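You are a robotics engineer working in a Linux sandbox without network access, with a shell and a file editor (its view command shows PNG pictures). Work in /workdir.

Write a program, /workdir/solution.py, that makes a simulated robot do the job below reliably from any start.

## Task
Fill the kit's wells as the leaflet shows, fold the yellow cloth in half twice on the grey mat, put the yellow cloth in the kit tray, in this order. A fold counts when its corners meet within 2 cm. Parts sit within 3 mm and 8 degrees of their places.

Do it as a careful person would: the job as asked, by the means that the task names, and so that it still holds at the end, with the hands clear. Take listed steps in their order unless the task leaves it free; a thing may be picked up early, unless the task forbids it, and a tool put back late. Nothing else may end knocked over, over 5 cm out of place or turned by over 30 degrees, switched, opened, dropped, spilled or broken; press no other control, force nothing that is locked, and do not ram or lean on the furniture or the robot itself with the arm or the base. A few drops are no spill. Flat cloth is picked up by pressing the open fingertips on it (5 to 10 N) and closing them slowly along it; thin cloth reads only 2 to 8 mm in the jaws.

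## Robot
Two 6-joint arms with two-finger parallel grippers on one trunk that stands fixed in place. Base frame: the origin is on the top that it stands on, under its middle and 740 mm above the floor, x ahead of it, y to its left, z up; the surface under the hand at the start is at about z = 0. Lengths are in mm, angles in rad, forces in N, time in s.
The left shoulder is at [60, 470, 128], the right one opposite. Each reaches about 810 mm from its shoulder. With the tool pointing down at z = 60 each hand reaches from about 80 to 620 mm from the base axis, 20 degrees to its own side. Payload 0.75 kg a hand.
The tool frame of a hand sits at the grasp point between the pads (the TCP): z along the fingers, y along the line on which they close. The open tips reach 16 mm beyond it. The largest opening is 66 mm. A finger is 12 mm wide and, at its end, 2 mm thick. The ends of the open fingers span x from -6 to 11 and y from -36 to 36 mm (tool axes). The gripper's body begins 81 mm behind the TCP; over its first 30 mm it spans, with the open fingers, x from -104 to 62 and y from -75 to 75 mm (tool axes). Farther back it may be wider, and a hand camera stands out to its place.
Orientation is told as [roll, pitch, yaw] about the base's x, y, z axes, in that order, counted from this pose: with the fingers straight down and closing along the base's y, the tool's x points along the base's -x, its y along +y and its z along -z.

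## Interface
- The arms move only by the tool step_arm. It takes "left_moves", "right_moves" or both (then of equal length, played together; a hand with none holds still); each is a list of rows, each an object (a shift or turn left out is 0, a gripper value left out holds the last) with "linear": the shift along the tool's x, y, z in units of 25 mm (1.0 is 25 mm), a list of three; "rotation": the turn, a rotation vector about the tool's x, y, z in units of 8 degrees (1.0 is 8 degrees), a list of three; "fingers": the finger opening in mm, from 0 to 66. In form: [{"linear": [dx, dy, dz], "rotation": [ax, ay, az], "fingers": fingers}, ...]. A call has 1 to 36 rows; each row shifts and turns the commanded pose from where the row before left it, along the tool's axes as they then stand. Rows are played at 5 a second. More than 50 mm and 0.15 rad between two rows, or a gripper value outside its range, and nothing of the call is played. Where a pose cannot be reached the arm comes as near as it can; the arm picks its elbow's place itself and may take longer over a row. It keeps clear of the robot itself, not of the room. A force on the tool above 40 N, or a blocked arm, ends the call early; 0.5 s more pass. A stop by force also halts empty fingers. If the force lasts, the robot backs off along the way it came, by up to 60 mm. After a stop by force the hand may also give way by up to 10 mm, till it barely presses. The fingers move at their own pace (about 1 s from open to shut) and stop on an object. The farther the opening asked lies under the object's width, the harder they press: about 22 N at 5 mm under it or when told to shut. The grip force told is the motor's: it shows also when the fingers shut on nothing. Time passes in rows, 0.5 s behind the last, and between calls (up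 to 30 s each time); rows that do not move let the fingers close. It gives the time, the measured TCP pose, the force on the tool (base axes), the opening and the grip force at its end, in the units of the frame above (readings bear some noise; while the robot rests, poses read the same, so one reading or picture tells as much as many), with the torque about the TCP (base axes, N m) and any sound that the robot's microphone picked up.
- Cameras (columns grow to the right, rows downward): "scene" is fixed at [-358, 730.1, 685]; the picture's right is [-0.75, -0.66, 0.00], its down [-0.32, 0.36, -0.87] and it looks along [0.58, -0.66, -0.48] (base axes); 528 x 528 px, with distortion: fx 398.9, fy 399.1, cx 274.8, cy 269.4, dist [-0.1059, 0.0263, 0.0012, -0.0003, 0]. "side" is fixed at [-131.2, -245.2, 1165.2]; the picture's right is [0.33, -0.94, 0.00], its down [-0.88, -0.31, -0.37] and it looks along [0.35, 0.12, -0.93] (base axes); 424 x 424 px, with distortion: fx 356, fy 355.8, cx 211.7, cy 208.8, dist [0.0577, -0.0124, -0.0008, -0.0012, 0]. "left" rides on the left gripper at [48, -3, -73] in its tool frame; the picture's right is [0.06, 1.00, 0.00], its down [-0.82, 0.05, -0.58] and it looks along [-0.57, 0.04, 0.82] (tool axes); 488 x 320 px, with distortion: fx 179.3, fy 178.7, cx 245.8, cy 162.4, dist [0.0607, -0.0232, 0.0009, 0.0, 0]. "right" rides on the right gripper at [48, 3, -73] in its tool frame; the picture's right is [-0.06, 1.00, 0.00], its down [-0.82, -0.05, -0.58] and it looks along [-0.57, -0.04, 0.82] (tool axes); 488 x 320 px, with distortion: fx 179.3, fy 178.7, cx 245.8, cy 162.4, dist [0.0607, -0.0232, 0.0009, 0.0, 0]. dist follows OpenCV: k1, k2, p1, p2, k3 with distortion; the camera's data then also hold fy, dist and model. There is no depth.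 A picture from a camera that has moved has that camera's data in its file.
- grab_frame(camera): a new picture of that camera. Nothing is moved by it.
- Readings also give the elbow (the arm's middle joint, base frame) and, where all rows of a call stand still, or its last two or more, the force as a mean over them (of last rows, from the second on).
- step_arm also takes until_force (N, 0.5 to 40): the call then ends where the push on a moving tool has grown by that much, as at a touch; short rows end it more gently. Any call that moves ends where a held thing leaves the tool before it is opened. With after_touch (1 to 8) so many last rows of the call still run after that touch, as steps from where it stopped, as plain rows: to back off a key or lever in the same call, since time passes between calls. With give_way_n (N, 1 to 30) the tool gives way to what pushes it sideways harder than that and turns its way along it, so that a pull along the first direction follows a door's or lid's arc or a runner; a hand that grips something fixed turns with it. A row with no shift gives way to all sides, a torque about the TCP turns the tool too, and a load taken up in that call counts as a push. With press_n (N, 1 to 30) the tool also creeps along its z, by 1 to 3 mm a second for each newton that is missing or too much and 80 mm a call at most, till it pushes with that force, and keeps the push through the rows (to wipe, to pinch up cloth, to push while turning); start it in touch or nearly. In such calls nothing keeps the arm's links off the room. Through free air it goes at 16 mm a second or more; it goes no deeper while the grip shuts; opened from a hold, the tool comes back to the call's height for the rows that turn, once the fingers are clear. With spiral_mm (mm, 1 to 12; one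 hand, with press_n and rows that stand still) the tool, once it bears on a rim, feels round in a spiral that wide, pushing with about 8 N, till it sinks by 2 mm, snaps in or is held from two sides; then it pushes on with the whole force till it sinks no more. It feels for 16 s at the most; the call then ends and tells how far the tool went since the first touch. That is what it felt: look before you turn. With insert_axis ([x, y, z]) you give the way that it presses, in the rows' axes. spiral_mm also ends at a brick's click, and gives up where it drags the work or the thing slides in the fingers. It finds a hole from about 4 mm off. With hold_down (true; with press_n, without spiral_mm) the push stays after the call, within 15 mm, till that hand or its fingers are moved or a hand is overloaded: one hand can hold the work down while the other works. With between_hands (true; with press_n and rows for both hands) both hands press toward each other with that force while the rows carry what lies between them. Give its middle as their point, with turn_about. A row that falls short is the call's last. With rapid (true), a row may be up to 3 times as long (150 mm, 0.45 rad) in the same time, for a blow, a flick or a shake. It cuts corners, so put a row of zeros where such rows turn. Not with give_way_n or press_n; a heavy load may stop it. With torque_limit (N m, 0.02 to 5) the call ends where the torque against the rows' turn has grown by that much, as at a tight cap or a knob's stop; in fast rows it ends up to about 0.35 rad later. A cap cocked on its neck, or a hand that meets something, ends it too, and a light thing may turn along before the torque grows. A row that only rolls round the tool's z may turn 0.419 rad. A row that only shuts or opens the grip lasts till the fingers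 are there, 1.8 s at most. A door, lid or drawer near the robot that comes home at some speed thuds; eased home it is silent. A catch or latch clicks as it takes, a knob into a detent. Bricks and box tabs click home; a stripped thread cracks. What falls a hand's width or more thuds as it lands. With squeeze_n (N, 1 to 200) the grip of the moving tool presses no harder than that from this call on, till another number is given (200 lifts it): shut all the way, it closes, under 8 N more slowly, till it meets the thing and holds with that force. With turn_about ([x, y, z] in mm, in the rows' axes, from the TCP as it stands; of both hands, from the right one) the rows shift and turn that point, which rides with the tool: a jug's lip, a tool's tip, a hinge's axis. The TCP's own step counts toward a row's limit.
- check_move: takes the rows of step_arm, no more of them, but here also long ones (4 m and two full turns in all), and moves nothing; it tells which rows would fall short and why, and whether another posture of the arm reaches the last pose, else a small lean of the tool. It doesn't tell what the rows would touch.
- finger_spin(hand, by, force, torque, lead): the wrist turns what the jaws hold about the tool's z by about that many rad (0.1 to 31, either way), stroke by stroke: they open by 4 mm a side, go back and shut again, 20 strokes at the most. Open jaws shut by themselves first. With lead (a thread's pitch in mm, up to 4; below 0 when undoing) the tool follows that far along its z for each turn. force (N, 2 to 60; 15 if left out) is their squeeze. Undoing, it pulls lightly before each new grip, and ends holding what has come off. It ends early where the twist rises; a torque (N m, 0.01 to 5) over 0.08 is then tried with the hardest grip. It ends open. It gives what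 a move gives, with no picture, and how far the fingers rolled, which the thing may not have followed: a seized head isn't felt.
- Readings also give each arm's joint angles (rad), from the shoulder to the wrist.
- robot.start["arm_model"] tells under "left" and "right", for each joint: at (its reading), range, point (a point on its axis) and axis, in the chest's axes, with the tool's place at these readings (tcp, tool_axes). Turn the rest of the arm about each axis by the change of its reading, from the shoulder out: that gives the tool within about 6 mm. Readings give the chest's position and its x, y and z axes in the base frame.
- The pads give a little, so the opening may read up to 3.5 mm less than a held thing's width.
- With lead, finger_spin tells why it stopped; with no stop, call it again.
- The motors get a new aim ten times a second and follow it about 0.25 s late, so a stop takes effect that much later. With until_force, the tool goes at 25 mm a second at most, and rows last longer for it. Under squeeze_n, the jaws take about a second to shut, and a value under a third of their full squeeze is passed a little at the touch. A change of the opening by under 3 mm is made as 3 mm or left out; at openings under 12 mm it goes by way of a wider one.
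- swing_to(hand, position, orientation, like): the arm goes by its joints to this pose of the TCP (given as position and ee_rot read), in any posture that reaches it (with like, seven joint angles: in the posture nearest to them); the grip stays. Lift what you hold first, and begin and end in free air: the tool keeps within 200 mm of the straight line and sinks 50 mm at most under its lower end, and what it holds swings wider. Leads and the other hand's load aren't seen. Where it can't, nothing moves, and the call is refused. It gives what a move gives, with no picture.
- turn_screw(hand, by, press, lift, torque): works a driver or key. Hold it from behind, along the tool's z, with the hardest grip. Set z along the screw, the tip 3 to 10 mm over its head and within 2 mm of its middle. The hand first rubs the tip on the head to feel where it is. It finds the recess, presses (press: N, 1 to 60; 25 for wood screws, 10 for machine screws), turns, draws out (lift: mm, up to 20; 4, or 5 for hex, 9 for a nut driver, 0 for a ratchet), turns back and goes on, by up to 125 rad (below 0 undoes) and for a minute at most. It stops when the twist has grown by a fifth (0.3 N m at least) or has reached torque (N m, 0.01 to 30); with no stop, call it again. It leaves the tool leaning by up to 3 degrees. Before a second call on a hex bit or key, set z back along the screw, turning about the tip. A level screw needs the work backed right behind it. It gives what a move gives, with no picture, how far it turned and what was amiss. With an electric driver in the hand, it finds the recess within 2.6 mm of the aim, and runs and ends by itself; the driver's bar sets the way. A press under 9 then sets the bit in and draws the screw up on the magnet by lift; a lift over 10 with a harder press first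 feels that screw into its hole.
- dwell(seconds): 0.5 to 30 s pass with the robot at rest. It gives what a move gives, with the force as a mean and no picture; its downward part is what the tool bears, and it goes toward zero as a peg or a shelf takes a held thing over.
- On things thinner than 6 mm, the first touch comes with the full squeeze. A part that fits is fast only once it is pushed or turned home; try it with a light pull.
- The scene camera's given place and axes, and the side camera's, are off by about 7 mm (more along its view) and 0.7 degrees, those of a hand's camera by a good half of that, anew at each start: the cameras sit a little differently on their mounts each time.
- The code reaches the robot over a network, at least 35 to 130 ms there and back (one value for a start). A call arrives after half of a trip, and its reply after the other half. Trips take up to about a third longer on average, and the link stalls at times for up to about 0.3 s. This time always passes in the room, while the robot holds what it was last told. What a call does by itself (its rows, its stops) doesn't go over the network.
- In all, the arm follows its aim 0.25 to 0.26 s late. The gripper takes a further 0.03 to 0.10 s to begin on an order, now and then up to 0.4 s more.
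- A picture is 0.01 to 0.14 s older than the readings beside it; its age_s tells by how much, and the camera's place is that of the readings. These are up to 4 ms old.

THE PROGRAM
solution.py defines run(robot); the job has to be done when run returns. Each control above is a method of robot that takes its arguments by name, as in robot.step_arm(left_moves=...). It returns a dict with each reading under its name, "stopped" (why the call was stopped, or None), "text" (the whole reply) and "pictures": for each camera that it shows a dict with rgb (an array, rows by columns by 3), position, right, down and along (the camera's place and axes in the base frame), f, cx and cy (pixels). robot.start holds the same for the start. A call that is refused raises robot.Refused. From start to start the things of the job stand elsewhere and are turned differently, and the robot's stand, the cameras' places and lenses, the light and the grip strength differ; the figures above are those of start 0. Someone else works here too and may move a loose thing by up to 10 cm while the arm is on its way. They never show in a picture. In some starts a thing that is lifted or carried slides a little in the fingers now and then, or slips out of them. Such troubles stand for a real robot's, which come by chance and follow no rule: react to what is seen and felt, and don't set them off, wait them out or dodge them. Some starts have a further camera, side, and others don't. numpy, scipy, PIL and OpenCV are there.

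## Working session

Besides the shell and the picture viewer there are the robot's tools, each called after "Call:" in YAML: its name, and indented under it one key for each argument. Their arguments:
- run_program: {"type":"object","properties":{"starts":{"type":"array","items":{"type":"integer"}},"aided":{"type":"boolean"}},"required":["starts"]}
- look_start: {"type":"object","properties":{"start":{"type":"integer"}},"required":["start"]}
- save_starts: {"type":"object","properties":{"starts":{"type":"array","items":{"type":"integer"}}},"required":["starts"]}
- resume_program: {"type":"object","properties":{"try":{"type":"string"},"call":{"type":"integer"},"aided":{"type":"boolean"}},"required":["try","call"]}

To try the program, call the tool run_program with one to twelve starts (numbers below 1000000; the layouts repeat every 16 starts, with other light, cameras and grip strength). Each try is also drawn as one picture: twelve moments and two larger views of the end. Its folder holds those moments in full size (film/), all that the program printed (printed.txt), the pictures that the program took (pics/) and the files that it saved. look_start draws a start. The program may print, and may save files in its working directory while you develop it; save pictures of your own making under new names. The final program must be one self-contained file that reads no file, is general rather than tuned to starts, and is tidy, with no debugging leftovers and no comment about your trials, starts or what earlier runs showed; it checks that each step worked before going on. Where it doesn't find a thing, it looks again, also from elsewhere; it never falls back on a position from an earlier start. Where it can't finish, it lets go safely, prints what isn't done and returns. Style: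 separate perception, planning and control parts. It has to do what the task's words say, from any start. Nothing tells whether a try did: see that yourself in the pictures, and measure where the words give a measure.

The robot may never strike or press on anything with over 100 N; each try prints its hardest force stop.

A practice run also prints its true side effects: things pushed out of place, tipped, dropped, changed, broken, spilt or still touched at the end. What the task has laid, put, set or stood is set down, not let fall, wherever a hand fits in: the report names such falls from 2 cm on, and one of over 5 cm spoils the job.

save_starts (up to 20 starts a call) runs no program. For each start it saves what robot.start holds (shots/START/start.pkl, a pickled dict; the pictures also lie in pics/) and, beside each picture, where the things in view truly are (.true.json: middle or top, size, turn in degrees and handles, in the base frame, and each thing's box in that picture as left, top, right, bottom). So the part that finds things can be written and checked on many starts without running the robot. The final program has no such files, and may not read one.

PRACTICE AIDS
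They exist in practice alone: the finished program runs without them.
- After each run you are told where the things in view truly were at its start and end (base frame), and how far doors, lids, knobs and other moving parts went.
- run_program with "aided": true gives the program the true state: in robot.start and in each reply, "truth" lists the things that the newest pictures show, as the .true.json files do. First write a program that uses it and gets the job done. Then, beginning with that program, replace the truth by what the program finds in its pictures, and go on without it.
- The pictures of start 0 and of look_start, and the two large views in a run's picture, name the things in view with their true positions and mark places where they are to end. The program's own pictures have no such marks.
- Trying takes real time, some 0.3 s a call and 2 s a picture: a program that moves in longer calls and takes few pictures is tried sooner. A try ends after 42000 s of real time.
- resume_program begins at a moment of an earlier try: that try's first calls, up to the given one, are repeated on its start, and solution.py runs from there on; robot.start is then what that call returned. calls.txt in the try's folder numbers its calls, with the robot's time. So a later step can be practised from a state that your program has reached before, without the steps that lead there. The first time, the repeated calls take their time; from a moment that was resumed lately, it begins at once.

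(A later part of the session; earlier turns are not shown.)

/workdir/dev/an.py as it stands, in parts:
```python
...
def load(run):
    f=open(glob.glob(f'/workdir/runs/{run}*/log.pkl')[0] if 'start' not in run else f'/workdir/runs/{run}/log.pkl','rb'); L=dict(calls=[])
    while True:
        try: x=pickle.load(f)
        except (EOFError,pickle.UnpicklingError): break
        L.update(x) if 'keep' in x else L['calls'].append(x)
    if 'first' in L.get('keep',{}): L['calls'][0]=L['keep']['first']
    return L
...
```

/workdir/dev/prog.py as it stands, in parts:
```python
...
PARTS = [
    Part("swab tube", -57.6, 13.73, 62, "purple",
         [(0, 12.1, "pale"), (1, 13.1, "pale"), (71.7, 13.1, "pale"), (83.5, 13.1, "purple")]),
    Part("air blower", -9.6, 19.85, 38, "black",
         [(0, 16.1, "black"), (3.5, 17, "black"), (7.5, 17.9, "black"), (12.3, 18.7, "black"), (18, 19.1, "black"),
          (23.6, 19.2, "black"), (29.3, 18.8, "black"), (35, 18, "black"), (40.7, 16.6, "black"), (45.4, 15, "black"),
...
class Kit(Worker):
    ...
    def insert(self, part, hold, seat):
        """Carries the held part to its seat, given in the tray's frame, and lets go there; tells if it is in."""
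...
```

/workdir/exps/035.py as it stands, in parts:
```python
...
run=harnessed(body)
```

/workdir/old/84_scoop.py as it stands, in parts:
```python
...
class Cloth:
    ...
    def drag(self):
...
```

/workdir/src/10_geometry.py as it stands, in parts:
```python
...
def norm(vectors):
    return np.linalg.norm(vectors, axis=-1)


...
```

```bash
cd /workdir && cat src/30_views.py dev/mock.py dev/dry.py
```

```text
# ======================================================================================
# Perception: pictures
# ======================================================================================

class View:
    """A picture with its lens and the best known pose of its camera."""

    def __init__(self, picture):
        self.rgb = np.asarray(picture["rgb"], np.float32)
        self.focal = np.array([picture["f"], picture.get("fy", picture["f"])], float)
        self.centre = np.array([picture["cx"], picture["cy"]], float)
        self.distortion = np.array(picture.get("dist", np.zeros(5)), float)
        axes = Rotation.from_matrix(np.array([picture["right"], picture["down"], picture["along"]]).T)
        self.pose = self.read_pose = Pose(picture["position"], axes.as_matrix())
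        self.hidden = np.zeros(self.rgb.shape[:2], np.uint8)
        self.hand = self.joints = self.gap = None
        self._colours = {}

    def project(self, points, pose=None):
        """Pixels of points; those behind the camera land far outside the picture."""
        local = (pose or self.pose).inverse()(points)
        depth = np.maximum(local[..., 2], 1e-3)
        x, y = local[..., 0] / depth, local[..., 1] / depth
        k1, k2, p1, p2, k3 = self.distortion
        bx, by = np.clip(x, -2, 2), np.clip(y, -2, 2)
        r2 = np.minimum(x * x + y * y, 3.2)
        gain = 1 + r2 * (k1 + r2 * (k2 + r2 * k3))
        return self.centre + self.focal * np.stack([x * gain + 2 * p1 * bx * by + p2 * (r2 + 2 * bx * bx),
                                                    y * gain + p1 * (r2 + 2 * by * by) + 2 * p2 * bx * by], -1)

    def rays(self, pixels):
        scaled = (np.asarray(pixels, float).reshape(-1, 1, 2) - self.centre) / self.focal
        flat = cv2.undistortPoints(scaled, np.eye(3), self.distortion)[:, 0]
        return unit(np.c_[flat, np.ones(len(flat))] @ self.pose.R.T)

    def hide(self, points, pose=None, border=3):
        """Marks the outline of a convex thing as hiding what lies behind it."""
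        pixels = np.clip(self.project(points, pose), -3000, 3000).astype(np.int32)
        hull = cv2.convexHull(pixels)
        cv2.fillConvexPoly(self.hidden, hull, 1)
        cv2.polylines(self.hidden, [hull], True, 1, 2 * border)

    def hide_small(self, points, radius):
        """Marks balls of this radius round the points as hiding what lies behind them."""
        depths = self.pose.inverse()(points)[:, 2]
        for pixel, depth in zip(self.project(points[depths > 30]), depths[depths > 30]):
            cv2.circle(self.hidden, tuple(np.clip(pixel, -999, 999).astype(int).tolist()), int(self.focal[0] * radius / depth) + 1, 1, -1)

    def hide_fingers(self, mount, border=3, least_x=-np.inf):
        """Starts the hidden area anew with the hand's fingers, as far as they lie beyond least_x."""
        self.hidden = np.zeros_like(self.hidden)
        for side, piece in itertools.product((1, -1), np.maximum(FINGER_PIECES, [least_x, -np.inf, -np.inf])):
            self.hide((piece + self.gap / 2 * Y) * [1, side, 1], mount, border)

    def lookup(self, image, pixels):
        """The image's values at these pixels, and whether each is in the picture and not hidden."""
        height, width = self.hidden.shape
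        u, v = np.rint(np.clip(pixels[..., 0], 0, width - 1)).astype(int), np.rint(np.clip(pixels[..., 1], 0, height - 1)).astype(int)
        seen = (u > 0) & (u < width - 1) & (v > 0) & (v < height - 1) & (self.hidden[v, u] == 0)
        return image[v, u], seen

    @property
    def balanced(self):
        """The picture with its colour cast and brightness taken out, the grey mat being 1."""
        if "balanced" not in self._colours:
            colours, seen = self.lookup(self.rgb, self.project(grid(range(0, 440, 15), range(-500, 380, 15), [0])))
            grey = seen & (np.ptp(colours, axis=1) < 0.25 * colours.max(1)) & (colours.mean(1) > 70)
            mat = np.median(colours[grey], 0) if grey.sum() > 20 else np.array([135, 135, 145])
            self._colours["balanced"] = (self.rgb / mat).astype(np.float32)
        return self._colours["balanced"]

    @property
    def yellowness(self):
        """About 1 on the cloth and 0 on the mat, and in proportion where the two blend."""
        r, g, b = np.moveaxis(self.balanced, -1, 0)
        light = cv2.GaussianBlur((r + g + b) / 3, (0, 0), 1.5) + 0.1
        return cv2.GaussianBlur((g - b - 2 * np.maximum(r - g - 0.35 * light, 0) - 2 * np.maximum(g - r - 0.1 * light, 0)) / light, (0, 0), 0.5)

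    def colour(self, name):
        """A map from -1 to 1 of how much each pixel is of the named colour; "not blue" and such work too."""
        if name.startswith("not "):
            return -self.colour(name[4:])
        if name not in self._colours:
            r, g, b = np.moveaxis(cv2.GaussianBlur(self.balanced, (0, 0), 0.7), -1, 0)
            light = (r + g + b) / 3
            tests = COLOURS[name](r / (light + 0.1), g / (light + 0.1), b / (light + 0.1), light)
            self._colours[name] = np.clip(np.min(tests, 0) / 0.08, -1, 1).astype(np.float32)
        return self._colours[name]


# Each colour is a list of tests that must be positive, on the shares of r, g and b and on the lightness.
COLOURS = {
    "blue": lambda r, g, b, light: [b - r - 0.33, g - r - 0.08, b - g, light - 0.3],
    "wood": lambda r, g, b, light: [r - b - 0.22, 0.7 - (r - b), light - 0.75],
    "mat": lambda r, g, b, light: [0.16 - abs(r - b), 0.16 - abs(g - b), light - 0.62, 1.28 - light],
    "white": lambda r, g, b, light: [0.3 - abs(r - b), light - 1.28],
    "dark": lambda r, g, b, light: [0.3 - abs(r - b), 0.58 - light],
    "black": lambda r, g, b, light: [0.3 - abs(r - b), 0.3 * (0.45 - light)],
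    "yellow": lambda r, g, b, light: [g - b - 0.45, 0.42 - (r - g), r - g + 0.1],
    "orange": lambda r, g, b, light: [r - g - 0.42, g - b - 0.12],
    "red": lambda r, g, b, light: [r - g - 0.35, 0.15 - abs(g - b)],
    "green": lambda r, g, b, light: [g - r - 0.25, g - b - 0.05],
    "purple": lambda r, g, b, light: [b - g - 0.28, r - g - 0.05],
}


def likeness(view, template, place):
    """How well a view agrees with a template, a list of (colour, points), for each of many places.

    place maps the template's points to an array of places by points by 3.
    """
    total = 0
    for colour, points in template:
        values, seen = view.lookup(view.colour(colour), view.project(place(points)))
        total = total + (values * seen).sum(-1)
    return total


def likeness_on_table(views, template, places):
    """The same summed over views, for places given as rows of x, y and yaw."""
    forward = heading(places[:, 2])[:, None]
    left, origin = np.cross(Z, forward), (places * [1, 1, 0])[:, None]
    spread = {id(p): origin + p[:, :1] * forward + p[:, 1:2] * left + p[:, 2:] * Z for _, p in template}
    return sum(likeness(view, template, lambda points: spread[id(points)]) for view in views)


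def search_table(views, template, xs, ys, yaws, tries=1):
    """The best place of a template: on a grid, then on a finer grid round each of the best few."""
    places, results = grid(xs, ys, yaws), []
    steps = np.array([axis[1] - axis[0] for axis in (xs, ys, yaws)])
    coarse = likeness_on_table(views, template, places)
    for _ in range(tries):
        best = places[coarse.argmax()]
        coarse[(abs(places - best) < 1.5 * steps).all(1)] = -np.inf
        near = best + steps * grid(*[np.linspace(-1, 1, 9)] * 3)
        scores = likeness_on_table(views, template, near)
        results.append((scores.max(), near[scores >= scores.max() - 0.02 * abs(scores.max())].mean(0)))
    return placed(*max(results, key=lambda result: result[0])[1])


@dataclass
class Edge:
    """Points on an edge of a thing, each with the edge's direction and a direction out of the thing."""
    points: np.ndarray
    along: np.ndarray
    outward: np.ndarray

    @staticmethod
    def line(start, end, outward, count):
        points = np.linspace(start, end, count)
        return Edge(points, np.tile(unit(points[-1] - points[0]), (count, 1)), np.tile(outward, (count, 1)))

    @staticmethod
    def circle(centre, radius, angles):
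        outward = heading(angles)
        return Edge(centre + radius * outward, np.cross(Z, outward), outward)

    @staticmethod
    def joined(edges):
        return Edge(*(np.concatenate([getattr(e, name) for e in edges]) for name in ("points", "along", "outward")))


@dataclass
class Sighting:
    """Where a view shows the points of an edge; only the offset across the edge is known."""
    points: np.ndarray
    pixels: np.ndarray
    across: np.ndarray

    def misses(self, view, camera):
        """Offsets in pixels, were the camera at this pose in the edge's own frame."""
        return ((view.project(self.points, camera) - self.pixels) * self.across).sum(1)

    @staticmethod
    def joined(sightings):
        return Sighting(*(np.concatenate([getattr(s, name) for s in sightings]) for name in ("points", "pixels", "across")))


def sight(view, camera, edge, image, reach, least_step, use_hidden=False):
    """Finds, within reach pixels of each point of an edge, where the image falls most steeply outward.

    In an image with several channels any change of colour counts.
    """
    pixels = view.project(edge.points, camera)
    seen = view.lookup(view.hidden, pixels)[1] | use_hidden
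    edge, pixels = Edge(edge.points[seen], edge.along[seen], edge.outward[seen]), pixels[seen]
    along = unit(view.project(edge.points + 0.1 * edge.along, camera) - pixels)
    across = along[:, ::-1] * [-1, 1]
    across *= np.sign(((view.project(edge.points + 0.1 * edge.outward, camera) - pixels) * across).sum(1))[:, None]
    offsets = np.arange(-reach - 0.75, reach + 0.76, 0.25)
    spots = (pixels[:, None, None] + offsets[:, None, None] * across[:, None, None]
             + np.array([-1, 0, 1])[:, None] * along[:, None, None])
    profile = np.stack([map_coordinates(channel, [spots[..., 1], spots[..., 0]], order=1, mode="nearest").mean(2)
                        for channel in np.moveaxis(np.atleast_3d(image), -1, 0)], -1)
    step, offsets = profile[:, :-6] - profile[:, 6:], offsets[3:-3]
    step = step[..., 0] if image.ndim == 2 else norm(step)
    peak, height = step.argmax(1), step.max(1)
    weight = np.maximum(step - height[:, None] / 2, 0) * (abs(offsets - offsets[peak, None]) < 1.6) + 1e-9
    found = pixels + across * (weight @ offsets / weight.sum(1))[:, None]
    good = (height > least_step) & (peak > 0) & (peak < len(offsets) - 1) & (view.lookup(view.hidden, found)[1] | use_hidden)
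    return Sighting(edge.points[good], found[good], across[good])


def track(views, sighter, place, spread, reaches):
    """Fits a thing's pose, place(unknowns), to its edges; gives it and the count of edge points that agree."""
    def misses(x):
        frame = place(x).inverse()
        return np.concatenate([seen.misses(view, frame * view.pose) for view, seen in zip(views, found)])

    x = np.zeros(len(spread))
    for reach in reaches:
        found = [sighter(view, place(x).inverse() * view.pose, reach) for view in views]
        x = robust_fit(misses, x, 0, np.array(spread, float), reach / 6, rounds=3)
    return place(x), int((abs(misses(x)) < 0.7).sum())


def on_table(pose):
    """The ways in which a thing can move on the table: along x, along y and in yaw."""
    return lambda x: pose.nudged(np.array([x[0], x[1], 0, 0, 0, x[2]]))
"""kinematic stand-in for the robot, to find exceptions without a sim"""
import sys,pickle,copy; sys.path.insert(0,'/workdir/dev')
import numpy as np
import prog as P
from prog import *
class Mock:
    class Refused(Exception): pass
    def __init__(s,start):
        s.start=start; s.t=0; s.pose={}; s.gap={}; s.mount={}
        for n in ('left','right'):
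            r,p,y=start[n+'_ee_rot']; s.pose[n]=tool_pose(start[n+'_position'],y,p,r); s.gap[n]=66.; s.mount[n]=s.pose[n].inverse()*View(start['pictures'][n]).read_pose
    def reply(s):
        d=dict(time=s.t,stopped=None,text='')
        for n,p in s.pose.items():
            d.update({n+'_position':p.p.tolist(),n+'_ee_rot':Rotation.from_matrix(p.R@POINTING_DOWN).as_euler('xyz').tolist(),n+'_finger_gap':max(s.gap[n],5.),n+'_wrist_force':[0,0,0]})
        return d
    def step_arm(s,**kw):
        for n in s.pose:
            rows=kw.get(n+'_moves',[]); assert len(rows)<=36
            for row in rows:
                l,a=np.array(row.get('linear',[0,0,0.]))*25,np.array(row.get('rotation',[0,0,0.]))*8*DEG; assert norm(l)<=50 and norm(a)<=.15
                s.pose[n]=s.pose[n]*Pose(l,rotation(a)); s.gap[n]=row.get('fingers',s.gap[n])
        s.t+=.5+.2*max(len(kw.get(n+'_moves',[])) for n in s.pose); return s.reply()
    def swing_to(s,hand,position,orientation): s.pose[hand]=tool_pose(position,*orientation[::-1]); return s.reply()
    def dwell(s,seconds): return s.reply()
    def grab_frame(s,camera):
        pic=dict(s.start['pictures'][camera])
        if camera in s.pose:
            c=s.pose[camera]*s.mount[camera]; pic.update(position=c.p.tolist(),right=c.R[:,0].tolist(),down=c.R[:,1].tolist(),along=c.R[:,2].tolist())
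        return dict(s.reply(),pictures={camera:pic})
def outline_of(pose,hx,hy):
    o=Outline.__new__(Outline); o.origin=at_height(pose.p,1.5)-[400,400,0]; tips=pose([[-hx,-hy,0],[hx,-hy,0],[hx,hy,0],[-hx,hy,0]])
    o.mask=cv2.fillPoly(np.zeros((800,800),np.uint8),[np.int32(np.rint((tips-o.origin)[:,:2]))],1); c=cv2.findContours(o.mask,cv2.RETR_EXTERNAL,cv2.CHAIN_APPROX_NONE)[0][0]
    o.area=cv2.contourArea(c); o.centre=pose.p; o.points=o.origin*[1,1,0]+o.evened(c[::-1,0]); o.sure=np.ones(len(o.points),bool); o.has_moved=lambda v: False
    return o
import sys; sys.path.insert(0,'/workdir/dev')
from mock import *
import time
np.set_printoptions(precision=1,suppress=True,linewidth=200)
P.LOG=lambda *a: a[0] in ('touch','pinched','landed','slid') or print('   ',*[str(x).replace('array','') for x in a])
S=pickle.load(open('/workdir/dev/scenes.pkl','rb'))
for k in map(int,sys.argv[1:]):
    arms,sc=S[k]; sc.parts={p:sc.tray*p.well for p in PARTS}; m=Mock(pickle.load(open(f'/workdir/shots/{k}/start.pkl','rb'))); d=Driver(m); t=time.time()
    for n,h in d.hands.items(): h.arm=d.arms[n]=arms[n]
    d.move(PARKS); c=Cloth(d,sc,[d.look('left')]); nxt=[]
    def look(spot,spread,name='left'):
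        c.grips.park(OTHER[name])
        for pose in cloth_lookouts(c.arms[name],spot,spread): d.swing(sc,name,pose,66)
        c.outline=nxt.pop(0)
    c.look=look; sq=c.square; flat=outline_of(sq*Pose([-25,-20,0])*placed(0,0,.3),148,148)
    c.outline=outline_of(sq*Pose([-75,-70,0]),70,70); nxt+=[outline_of(sq*Pose([0,50,0]),140,110),outline_of(sq*Pose([-15,0,0]),125,148),outline_of(sq*Pose([-15,30,0]),130,148),flat]
    sw=c.flatten(); print(k,'flat',m.t,len(nxt)); nxt.clear()
    def laid_of(sw):
        end,way=(np.mean([s.poses[i](TIP) for s in sw.values()],0) for i in (-1,-2)); return placed(*end[:2],bearing(end-way))
    laid=laid_of(sw); nxt.append(outline_of(laid*Pose(-54*X),74,148)); print(c.lay(sw,'f1',True,c.grips.pinch,1.0,6)); c.look_behind(sw)
    sw=plan_second_fold(c.arms,sc,c.outline); laid=laid_of(sw); nxt.append(outline_of(laid*Pose(-60*X),70,74)); print(c.lay(sw,'f2',False,c.grips.pinch,1.0,6)); c.look_behind(sw)
    sw=plan_stow(c.arms,sc,c.outline); nxt.append(c.outline); print(c.lay(sw,'st',True,c.grips.clasp)); c.look_behind(sw); print(m.t,time.time()-t)
```

```bash
cd /workdir
cat > dev/moved.py <<'E'
import sys; sys.path.insert(0,'/workdir/dev')
from an import *
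for d in sorted(sum([glob.glob(f'/workdir/runs/{a}_*') for a in sys.argv[1:]],[])):
    try: L=load(d.split('/')[-1])
    except Exception as e: continue
    last={}
    for i,c in enumerate(L['calls']):
        for n,t in c['truth'].items():
            if n in last and n!='yellow cloth':
                a,b=np.array(last[n]['centre']),np.array(t['centre'])
                rest=n not in [p.name for p in PARTS] or abs(a[2]-b[2])<1.5 and b[2]<t['size'][2]/2+1.5
                if norm(a-b)>4 and rest or t.get('tilt',0)>30 and last[n].get('tilt',0)<=30: print(d[-12:],i,round(c['time']),n,a,b,last[n].get('yaw'),t.get('yaw'),t.get('tilt'))
            last[n]=t
E
timeout 560 python3 dev/moved.py 011 013 018 019 024 025 032 033 034 035
```

```text
/013_start22 82 119 kit tray [ 125. -220.   15.] [  97. -217.   15.] -90.0 -84.0 0
/018_start34 52 75 air blower [ 323. -407.  126.] [ 445. -396.   16.] 176.0 38.0 97
/033_start75 89 126 putty jar [ 335. -170.   23.] [ 337. -162.   23.] 34.0 34.0 0
/033_start75 90 126 putty jar [ 337. -162.   23.] [ 341. -149.   23.] 34.0 35.0 0
/033_start75 91 128 putty jar [ 341. -149.   23.] [ 354. -102.   23.] 35.0 36.0 0
/034_start88 70 100 dust brush [224. -36.  35.] [221. -39.  35.] 114.0 113.0 1
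/034_start90 88 126 putty jar [ 378. -214.   23.] [ 395. -155.   23.] -69.0 -72.0 0
/034_start90 89 126 putty jar [ 395. -155.   23.] [ 399. -142.   23.] -72.0 -71.0 0
/034_start93 52 79 air blower [ 360. -373.  104.] [ 263. -369.   16.] -92.0 -95.0 97
/034_start93 129 180 dust brush [259. -16.  35.] [256. -21.  35.] 178.0 -179.0 0
```

```bash
cd /workdir && head -20 runs/013_start22/log.txt | cut -c1-200; cat > /tmp/t.py <<'E'
import sys; sys.path.insert(0,'/workdir/dev')
from an import *
def story(run,names,t0,t1):
    L=load(run); print('==',run); last={}
    for i,c in enumerate(L['calls']):
        if t0<=c['time']<=t1:
            r=c['reply']; s=''
            for n in names:
                t=c['truth'].get(n)
                if t and t!=last.get(n): s+=f" {n}:{t['centre']} tilt{t.get('tilt')}"; last[n]=t
            print(i,round(c['time'],1),c['name'][:4],c['kw'].get('camera',len(c['kw'].get('right_moves',[]))),r.get('right_position',''),r.get('right_finger_gap',''),r.get('right_wrist_force',''),(r.get('stopped') or '')[:70],[k for k in r if 'sound' in k or 'heard' in k],s)
if __name__=='__main__':
    story('013_start22',['kit tray','spray bottle'],100,125)
    story('034_start93',['air blower'],62,84)
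    story('018_start34',['air blower'],60,80)
E
python3 /tmp/t.py
```

```text
[27 24s] agreeing [371, 2100]
[30 41s] aim swab tube [-0.8  0.5  0. ]
[32 43s] aim swab tube [-0.  -0.6  0. ]
[34 46s] gripped 24.6 [4.1 0.6 8.3]
[37 50s] held [-1.6 -0.2 -0.4] [-0.1 -0.4  0. ] 24.6
[37 50s] tray [-0.4 -0.8  0. ]
[38 51s] lined [-0.1  0.2  0.8]
[39 52s] step [-0.7 -0.8 30.4]
[40 53s] step [-0.6 -0.5 28.8]
[41 56s] down [1.2 0.3 0.9] [-0.2  1.1  0.3] 24.6
[45 64s] aim air blower [-0.1  0.1  0. ]
[47 66s] aim air blower [-0.3 -0.8  0. ]
[48 67s] gripped 34.2 [ 3.2  0.4 10.9]
[51 71s] held [3.4 0.2 1. ] [-0.3  2.2 -0. ] 32.8
[51 71s] tray [0.7 1.5 0. ]
[52 73s] lined [-0.7  0.6 -0.5]
[53 74s] step [ 0.7  0.9 33.4]
[54 76s] step [ 1.3 -1.  28.9]
[55 78s] down [ 0.7 -1.4  2.7] [ 0.3 -0.9 -1.4] 32.8
[59 88s] aim dust brush [-0. -1.  0.]
== 013_start22
69 100.2 step 3 [224.2, -315.3, 87.3] 19.7 [1.9, -0.7, 2.9]  []  kit tray:[125.0, -220.0, 15.0] tilt0 spray bottle:[268.0, -422.0, 51.0] tilt0
70 102.5 step 9 [224.8, -315.9, 61.3] 19.7 [0.7, 0.9, -0.7] stopped in row 9 (right hand): the force on the tool changed by as muc [] 
71 103.5 step 1 [224.3, -316.2, 61.3] 32.8 [4.4, 2.6, -1.5]  [] 
72 104.9 step 4 [222.2, -314.8, 115.1] 32.8 [1.2, -1.3, -4.3]  [] 
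73 106.2 step 1 [222.6, -314.2, 119.2] 32.8 [0.4, -1.4, -4.0]  [] 
74 109.4 step 13 [266.0, -415.0, 133.1] 52.8 [-5.0, -0.1, -3.0]  [] 
75 109.4 grab right     [] 
76 110.7 step 3 [270.5, -415.2, 130.9] 52.8 [-5.2, 1.1, -0.9]  [] 
77 112.5 step 6 [268.0, -416.6, 62.1] 52.8 [1.0, 0.8, 3.6]  [] 
78 112.5 grab right     [] 
79 113.4 step 1 [269.9, -417.2, 61.0] 52.8 [-5.3, -2.0, -0.7]  [] 
80 114.6 step 1 [271.6, -417.5, 61.3] 31.0 [-3.3, -0.2, 0.7]  []  spray bottle:[269.0, -423.0, 51.0] tilt0
81 115.5 step 1 [271.0, -416.8, 72.7] 31.0 [0.0, 0.1, -5.1]  []  spray bottle:[268.0, -423.0, 63.0] tilt0
82 118.8 step 14 [232.8, -121.6, 96.6] 30.7 [-1.9, -7.3, -1.0]  []  kit tray:[97.0, -217.0, 15.0] tilt0 spray bottle:[235.0, -123.0, 73.0] tilt3
83 118.8 grab right     [] 
== 034_start93
40 62.9 step 9 [230.7, -280.6, 72.5] 24.7 [0.1, 1.4, -1.3] stopped in row 9 (right hand): the force on the tool changed by as muc []  air blower:[360.0, -377.0, 49.0] tilt0
41 63.9 step 1 [228.3, -282.9, 72.2] 35.7 [-0.3, -0.8, -1.0]  [] 
42 65.4 step 4 [233.1, -281.3, 121.5] 35.7 [1.1, 0.4, -3.9]  [] 
43 67.5 step 6 [364.9, -377.2, 131.0] 54.7 [-5.0, -1.4, -1.5]  [] 
44 67.5 grab right     [] 
45 69.9 step 8 [362.6, -374.8, 47.8] 54.7 [0.7, -0.9, 3.7]  [] 
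46 69.9 grab right     [] 
47 71.1 step 1 [361.6, -375.0, 46.8] 34.0 [0.2, 0.3, 2.8]  []  air blower:[359.0, -377.0, 49.0] tilt0
48 73.3 step 6 [361.7, -375.7, 98.1] 3.9 [-0.8, 0.6, -0.7] stopped in row 6 (right hand): the held thing left the tool; the comma []  air blower:[361.0, -372.0, 53.0] tilt0
49 73.3 grab right     [] 
50 74.8 step 3 [361.2, -376.2, 136.4] 3.9 [0.2, -0.6, -5.0]  []  air blower:[360.0, -373.0, 91.0] tilt1
51 75.6 step 1 [361.2, -376.6, 149.1] 3.9 [-0.1, 0.0, -4.4]  []  air blower:[360.0, -373.0, 104.0] tilt0
52 79.2 step 15 [332.1, -372.8, 212.4] 66.0 [6.0, 0.9, 1.4]  []  air blower:[263.0, -369.0, 16.0] tilt97
53 79.2 grab right     [] 
54 82.4 step 12 [342.1, -404.7, 213.0] 66.0 [5.3, 1.0, 1.9]  [] 
55 82.4 grab right     [] 
== 018_start34
41 61.0 step 4 [226.7, -269.3, 123.5] 35.7 [0.2, -0.8, -4.7]  []  air blower:[322.0, -406.0, 49.0] tilt0
42 63.2 step 6 [325.0, -401.7, 129.4] 54.5 [-5.4, -0.1, -2.4]  [] 
43 63.2 grab right     [] 
44 65.4 step 7 [323.8, -401.5, 49.6] 54.5 [1.1, -0.2, 3.1]  [] 
45 65.4 grab right     [] 
46 66.5 step 1 [325.2, -398.7, 47.6] 54.5 [-5.0, -2.4, 0.3]  [] 
47 67.7 step 1 [325.9, -398.5, 47.6] 34.2 [-4.2, -1.5, 0.0]  []  air blower:[321.0, -406.0, 49.0] tilt0
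48 69.5 step 5 [325.7, -399.1, 83.2] 10.7 [0.3, -0.6, -0.4] stopped in row 5 (right hand): the held thing left the tool; the comma []  air blower:[321.0, -407.0, 50.0] tilt0
49 69.5 grab right     []  air blower:[322.0, -407.0, 50.0] tilt0
50 71.3 step 4 [327.0, -398.8, 143.9] 10.7 [0.4, 0.4, -4.1]  []  air blower:[323.0, -407.0, 110.0] tilt1
51 72.1 step 1 [327.1, -398.9, 159.5] 10.7 [0.1, -0.4, -4.8]  []  air blower:[323.0, -407.0, 126.0] tilt1
52 75.0 step 11 [295.2, -391.7, 219.1] 66.1 [5.2, 0.1, 2.1]  []  air blower:[445.0, -396.0, 16.0] tilt97
53 75.0 grab right     [] 
54 78.2 step 12 [303.5, -423.9, 217.3] 66.1 [4.4, 0.4, 1.9]  [] 
55 78.2 grab right     [] 
```

```bash
cd /workdir && cat > /tmp/t2.py <<'E'
import sys,re; sys.path.insert(0,'/workdir/dev'); sys.path.insert(0,'/tmp')
from t import *
for run,n,t in (('011_start4','putty jar',136),('013_start16','putty jar',147),('018_start36','putty jar',148),('024_start51','putty jar',154),('032_start66','putty jar',147),('035_start106','putty jar',144),('018_start39','air blower',81),('024_start53','air blower',73),('034_start94','air blower',89),('024_start44','swab tube',56)):
    L=load(run); print('==',run); last=None
    for i,c in enumerate(L['calls']):
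        if t-19<=c['time']<=t:
            r=c['reply']; x=c['truth'].get(n); ch=x and (last is None or norm(np.array(x['centre'])-last)>2.5)
            if x: last=np.array(x['centre'])
            if ch or r.get('stopped') and 'until_force' not in c['kw']: print('  ',i,round(c['time'],1),r.get('right_position',''),r.get('right_finger_gap',''),(r.get('stopped') or '')[:60],x and (x['centre'],x.get('tilt')))
E
python3 /tmp/t2.py
```

```text
== 011_start4
   85 119.0 [325.7, -295.3, 85.5] 64.0  ([325.0, -302.0, 23.0], 0)
   92 125.4 [326.1, -297.5, 58.3] 43.4  ([326.0, -300.0, 36.0], 0)
   93 127.8 [273.9, -182.0, 85.1] 0.0 stopped in row 7 (right hand): the held thing left the tool; ([330.0, -213.0, 23.0], 0)
== 013_start16
   86 131.7 [239.4, -444.3, 85.6] 63.7  ([234.0, -447.0, 23.0], 0)
   92 136.6 [240.4, -443.3, 57.7] 43.5  ([236.0, -446.0, 34.0], 0)
   93 139.1 [318.9, -311.7, 69.7] 0.0 stopped in row 7 (right hand): the held thing left the tool; ([302.0, -366.0, 23.0], 0)
== 018_start36
   93 129.7 [326.5, -293.7, 87.5] 63.6  ([325.0, -302.0, 23.0], 0)
   101 137.5 [326.2, -299.3, 58.8] 43.2  ([326.0, -302.0, 36.0], 0)
   102 139.9 [283.2, -186.1, 86.7] 0.0 stopped in row 7 (right hand): the held thing left the tool; ([309.0, -208.0, 23.0], 0)
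== 024_start51
   97 136.4 [418.3, -432.9, 79.9] 64.5  ([416.0, -433.0, 23.0], 0)
   103 143.7 [419.5, -432.0, 113.2] 43.1  ([418.0, -434.0, 91.0], 0)
   104 146.0 [348.4, -295.7, 95.0] 0.0 stopped in row 8 (right hand): the held thing left the tool; ([373.0, -331.0, 23.0], 0)
== 032_start66
   86 128.5 [223.2, -111.8, 66.7] 41.8  ([343.0, -321.0, 23.0], 0)
   93 137.2 [344.5, -314.6, 59.6] 43.2  ([343.0, -321.0, 35.0], 0)
   94 139.2 [327.4, -214.3, 79.8] 0.0 stopped in row 5 (right hand): the held thing left the tool; ([339.0, -285.0, 23.0], 0)
== 035_start106
   88 126.0 [227.5, -114.2, 139.1] 42.4  ([378.0, -214.0, 23.0], 0)
   95 134.2 [379.6, -209.9, 56.2] 43.1  ([379.0, -214.0, 34.0], 1)
   96 136.5 [279.2, -181.8, 86.1] 0.0 stopped in row 6 (right hand): the held thing left the tool; ([308.0, -189.0, 23.0], 0)
== 018_start39
   43 62.2 [363.6, -47.4, 126.5] 54.7  ([362.0, -46.0, 49.0], 0)
   52 70.3 [363.7, -44.4, 40.1] 34.7  ([359.0, -46.0, 49.0], 0)
   53 71.1 [364.5, -42.5, 48.7] 34.7  ([360.0, -45.0, 58.0], 0)
   54 73.1 [306.5, -127.2, 72.4] 0.0 stopped in row 5 (right hand): the held thing left the tool; ([330.0, -83.0, 49.0], 0)Traceback (most recent call last):
  File "/tmp/t2.py", line 4, in <module>
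    L=load(run); print('==',run); last=None
  File "/workdir/dev/an.py", line 8, in load
    f=open(glob.glob(f'/workdir/runs/{run}*/log.pkl')[0] if 'start' not in run else f'/workdir/runs/{run}/log.pkl','rb'); L=dict(calls=[])
FileNotFoundError: [Errno 2] No such file or directory: '/workdir/runs/024_start53/log.pkl'
```

```bash
cd /workdir && cut -c1-250 runs/035_start102/log.txt | grep -v "touch\|slid" | tail -32; echo; cut -c1-250 runs/035_start99/log.txt | grep -v "touch\|slid\|bare" | tail -32
```

```text
[138 184s] LOOK open 4 [[118, 196, 7], [201, 56, 2], [259, 171, 7], [344, 381, 1]] [128, 142, 162, 226, 292, 354] 0.6 42.0 | seen 58 [294, 156, 293, 170] 21 62 MB 280
[138 184s] PULL left [200.   59.1   0. ] [-122.2 -110.9    0. ] c1@3 m0.84 19
[140 189s] bare 676 0
[154 208s] LOOK open 4 [[81, 148, 1], [70, -44, 8], [178, 102, 9], [322, 285, 1]] [108, 182, 193, 233, 278, 415] 0.72 34.0 | seen 69 [198, 317, 247, 291] 25 28 MB 280
[154 208s] PULL left [201.  -20.7   0. ] [194.8   9.6   0. ] c2@125 m0.04 13
[156 212s] bare 1559 0
[170 232s] LOOK open 4 [[84, 91, 1], [307, -104, 8], [290, 66, 7], [290, 304, 1]] [171, 207, 238, 296, 296, 408] 0.82 27.0 | seen 79 [295, 157, 331, 321] 28 22 MB 280
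[170 232s] SPREAD -1 [-155.   40.    0.] -55 ('left', 'right') [(array([290.7, 301. ]), 'c3@3 m0.82'), (array([88.1, 90.8]), 'c0@4 m0.91')] [array([ 0., 24.]), array([-62.,  27.])]
[174 243s] bare 1617 0
[175 243s] bare 2468 0
[181 257s] pinched l 9N gap 2.8 r 7N gap 2.8
[184 267s] landed {'left': (array([-0.5,  0.9, -1. ]), 2.8), 'right': (array([-1.3,  1. ,  0.6]), 2.8)}
[196 282s] LOOK open 4 [[62, 62, 1], [340, 49, 8], [349, 343, 1], [117, 349, 2]] [232, 279, 293, 294, 374, 402] 0.9 21.0 | seen 86 [266, 293, 261, 294] 1 7 MB 280
[196 282s] UNROLL 1 [65.  -2.3  0. ]
[198 286s] bare 3002 0
[212 303s] LOOK open 4 [[104, 57, 1], [396, 41, 8], [410, 335, 1], [117, 350, 1]] [293, 293, 294, 295, 414, 417] 1.0 8.0 | seen 95 [295, 292, 295, 291] 0 3 MB 280
[212 303s] PLAN (-45, {'right': (array([174.9, -17.6,   7. ]), array([  1.,  12., -99.]), array([   0.,    0., -100.]), 1), 'left': (array([324.9, 181.4,   7. ]), array([   0.,    0., -100.]), array([   0.,    0., -100.]), 1)})
[212 303s] FLAT
[216 315s] bare 3042 149
[217 315s] bare 1280 0
[226 329s] LOOK fold1 4 [[104, 57, 1], [396, 41, 8], [410, 335, 1], [117, 350, 1]] [293, 293, 294, 295, 414, 417] 1.0 8.0 | seen 95 [295, 291, 295, 291] 0 3 MB 280
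[226 329s] PLAN (-45, {'right': (array([175. , -17.5,   7. ]), array([  1.,  12., -99.]), array([   0.,    0., -100.]), 1), 'left': (array([324.9, 181.3,   7. ]), array([   0.,    0., -100.]), array([   0.,    0., -100.]), 1)})
[226 329s] FLAT
[230 341s] bare 3031 179
[231 341s] bare 1280 0
[240 356s] LOOK fold1 4 [[104, 57, 1], [396, 41, 8], [410, 335, 1], [117, 350, 1]] [293, 293, 294, 295, 414, 417] 1.0 8.0 | seen 95 [295, 291, 295, 291] 0 3 MB 280
[240 356s] PLAN (-45, {'right': (array([175. , -17.6,   7. ]), array([  1.,  12., -99.]), array([   0.,    0., -100.]), 1), 'left': (array([324.9, 181.4,   7. ]), array([   0.,    0., -100.]), array([   0.,    0., -100.]), 1)})
[240 356s] FLAT
[244 368s] bare 3040 1094
[245 368s] bare 1280 0
[254 382s] LOOK fold1 4 [[104, 57, 1], [396, 41, 8], [410, 335, 1], [117, 350, 1]] [293, 293, 294, 295, 414, 417] 1.0 8.0 | seen 95 [295, 292, 295, 291] 0 3 MB 280
[254 382s] real 1276

[27 23s] mats [(377, 270), (334, 273), (377, 270)]
[27 23s] agreeing 2542
[121 159s] LOOK heap 4 [[152, 148, 5], [220, 91, 1], [197, 57, 22], [281, 203, 1]] [46, 88, 102, 127, 140, 169] 0.24 63.0 | seen 23 [139, 129, 160, 158] 10 42 MB 279
[121 159s] PULL left [280.7 199.8   0. ] [119.4 154.2   0. ] c3@3 m0.90 18
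[137 179s] LOOK open 4 [[139, 226, 4], [210, 91, 3], [435, 56, 1], [403, 351, 1]] [152, 228, 293, 297, 323, 342] 0.69 49.0 | seen 65 [252, 312, 305, 144] 28 21 MB 279
[137 179s] PULL left [174.1 118.6   0. ] [ -65.  -183.9    0. ] c1@45 m0.08 14
[153 200s] LOOK open 4 [[30, 162, 1], [172, -62, 7], [396, -18, 1], [308, 264, 1]] [229, 265, 296, 296, 354, 407] 0.9 27.0 | seen 86 [286, 298, 294, 243] 11 8 MB 279
[153 200s] SPREAD 1 [103.   0.   0.] -39 ('right', 'left') [(array([393.6, -16.1]), 'c2@3 m0.79'), (array([306.1, 261.9]), 'c3@3 m0.89')] [array([31.,  0.]), array([0., 0.])]
[164 227s] pinched r 5N gap 2.9 l 8N gap 3.0
[167 237s] landed {'right': (array([ 0.8, -0.6, -2.1]), 2.8), 'left': (array([ 0.4, -0.9, -0.6]), 2.9)}
[179 254s] LOOK open 4 [[104, 308, 1], [112, 14, 9], [345, 14, 2], [344, 311, 2]] [233, 240, 294, 297, 377, 380] 0.89 9.0 | seen 86 [259, 293, 267, 293] 0 4 MB 279
[179 254s] UNROLL -1 [-65.2  19.4   0. ]
[195 275s] LOOK open 4 [[50, 324, 1], [48, 29, 9], [333, 23, 1], [319, 317, 1]] [269, 285, 294, 295, 396, 413] 0.95 17.0 | seen 91 [288, 292, 275, 292] 0 5 MB 279
[195 275s] UNROLL 1 [65.   1.7  0. ]
[211 296s] LOOK open 4 [[113, 330, 1], [99, 38, 9], [393, 20, 1], [344, 305, 4]] [232, 289, 292, 295, 362, 418] 0.95 15.0 | seen 92 [305, 294, 262, 291] 0 8 MB 279
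[211 296s] UNROLL -1 [-63.7  23.7   0. ]
[227 316s] LOOK open 4 [[55, 350, 1], [40, 56, 9], [330, 36, 1], [327, 319, 1]] [274, 283, 291, 294, 389, 417] 0.99 14.0 | seen 96 [295, 291, 296, 293] 0 12 MB 279
[227 316s] PULL left [328.7  37.2   0. ] [ 61.9 -42.4   0. ] c2@2 m0.89 17
[243 342s] LOOK open 4 [[98, 297, 1], [97, 3, 8], [390, -6, 1], [365, 288, 1]] [267, 293, 294, 295, 391, 421] 1.0 16.0 | seen 95 [301, 296, 284, 292] 0 7 MB 279
[243 342s] PULL left [375.8 289.    0. ] [25.2 86.4  0. ] c3@11 m0.78 16
[260 362s] LOOK open 4 [[121, 348, 1], [151, 55, 9], [435, 79, 1], [391, 361, 1]] [270, 285, 286, 295, 389, 414] 1.0 11.0 | seen 95 [291, 298, 294, 293] 1 11 MB 279
[260 362s] PULL left [151.5  54.9   0. ] [-32.4 -67.6   0. ] c1@1 m0.78 19
[276 382s] LOOK open 4 [[74, 279, 1], [129, -11, 8], [419, 41, 1], [343, 315, 1]] [272, 285, 295, 295, 390, 419] 1.0 8.0 | seen 97 [297, 296, 293, 295] 1 12 MB 279
[276 382s] PULL left [345.9 327.7   0. ] [52.2 29.5  0. ] c3@13 m0.42 13
[292 408s] LOOK open 4 [[120, 333, 1], [146, 39, 8], [435, 60, 1], [392, 342, 1]] [272, 285, 290, 295, 390, 417] 1.0 8.0 | seen 96 [294, 296, 295, 294] 1 11 MB 279
[292 408s] SPREAD -1 [-155.   40.    0.] -49 ('left', 'right') [(array([121.7, 329.4]), 'c0@4 m0.90'), (array([145.5,  38.9]), 'c1@1 m0.80')] [array([ 0., 36.]), array([-62.,  27.])]
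[303 429s] pinched l 5N gap 2.2 r 7N gap 2.3
[307 440s] landed {'left': (array([ 0.3, -1.7,  0.4]), 2.2), 'right': (array([2.5, 2.5, 3.2]), 2.2)}
[319 455s] LOOK open 4 [[57, 350, 3], [44, 69, 1], [321, 46, 1], [329, 343, 1]] [272, 278, 281, 297, 395, 403] 0.91 23.0 | seen 88 [265, 296, 267, 296] 0 9 MB 279
[319 455s] time up
[319 455s] real 1615
```

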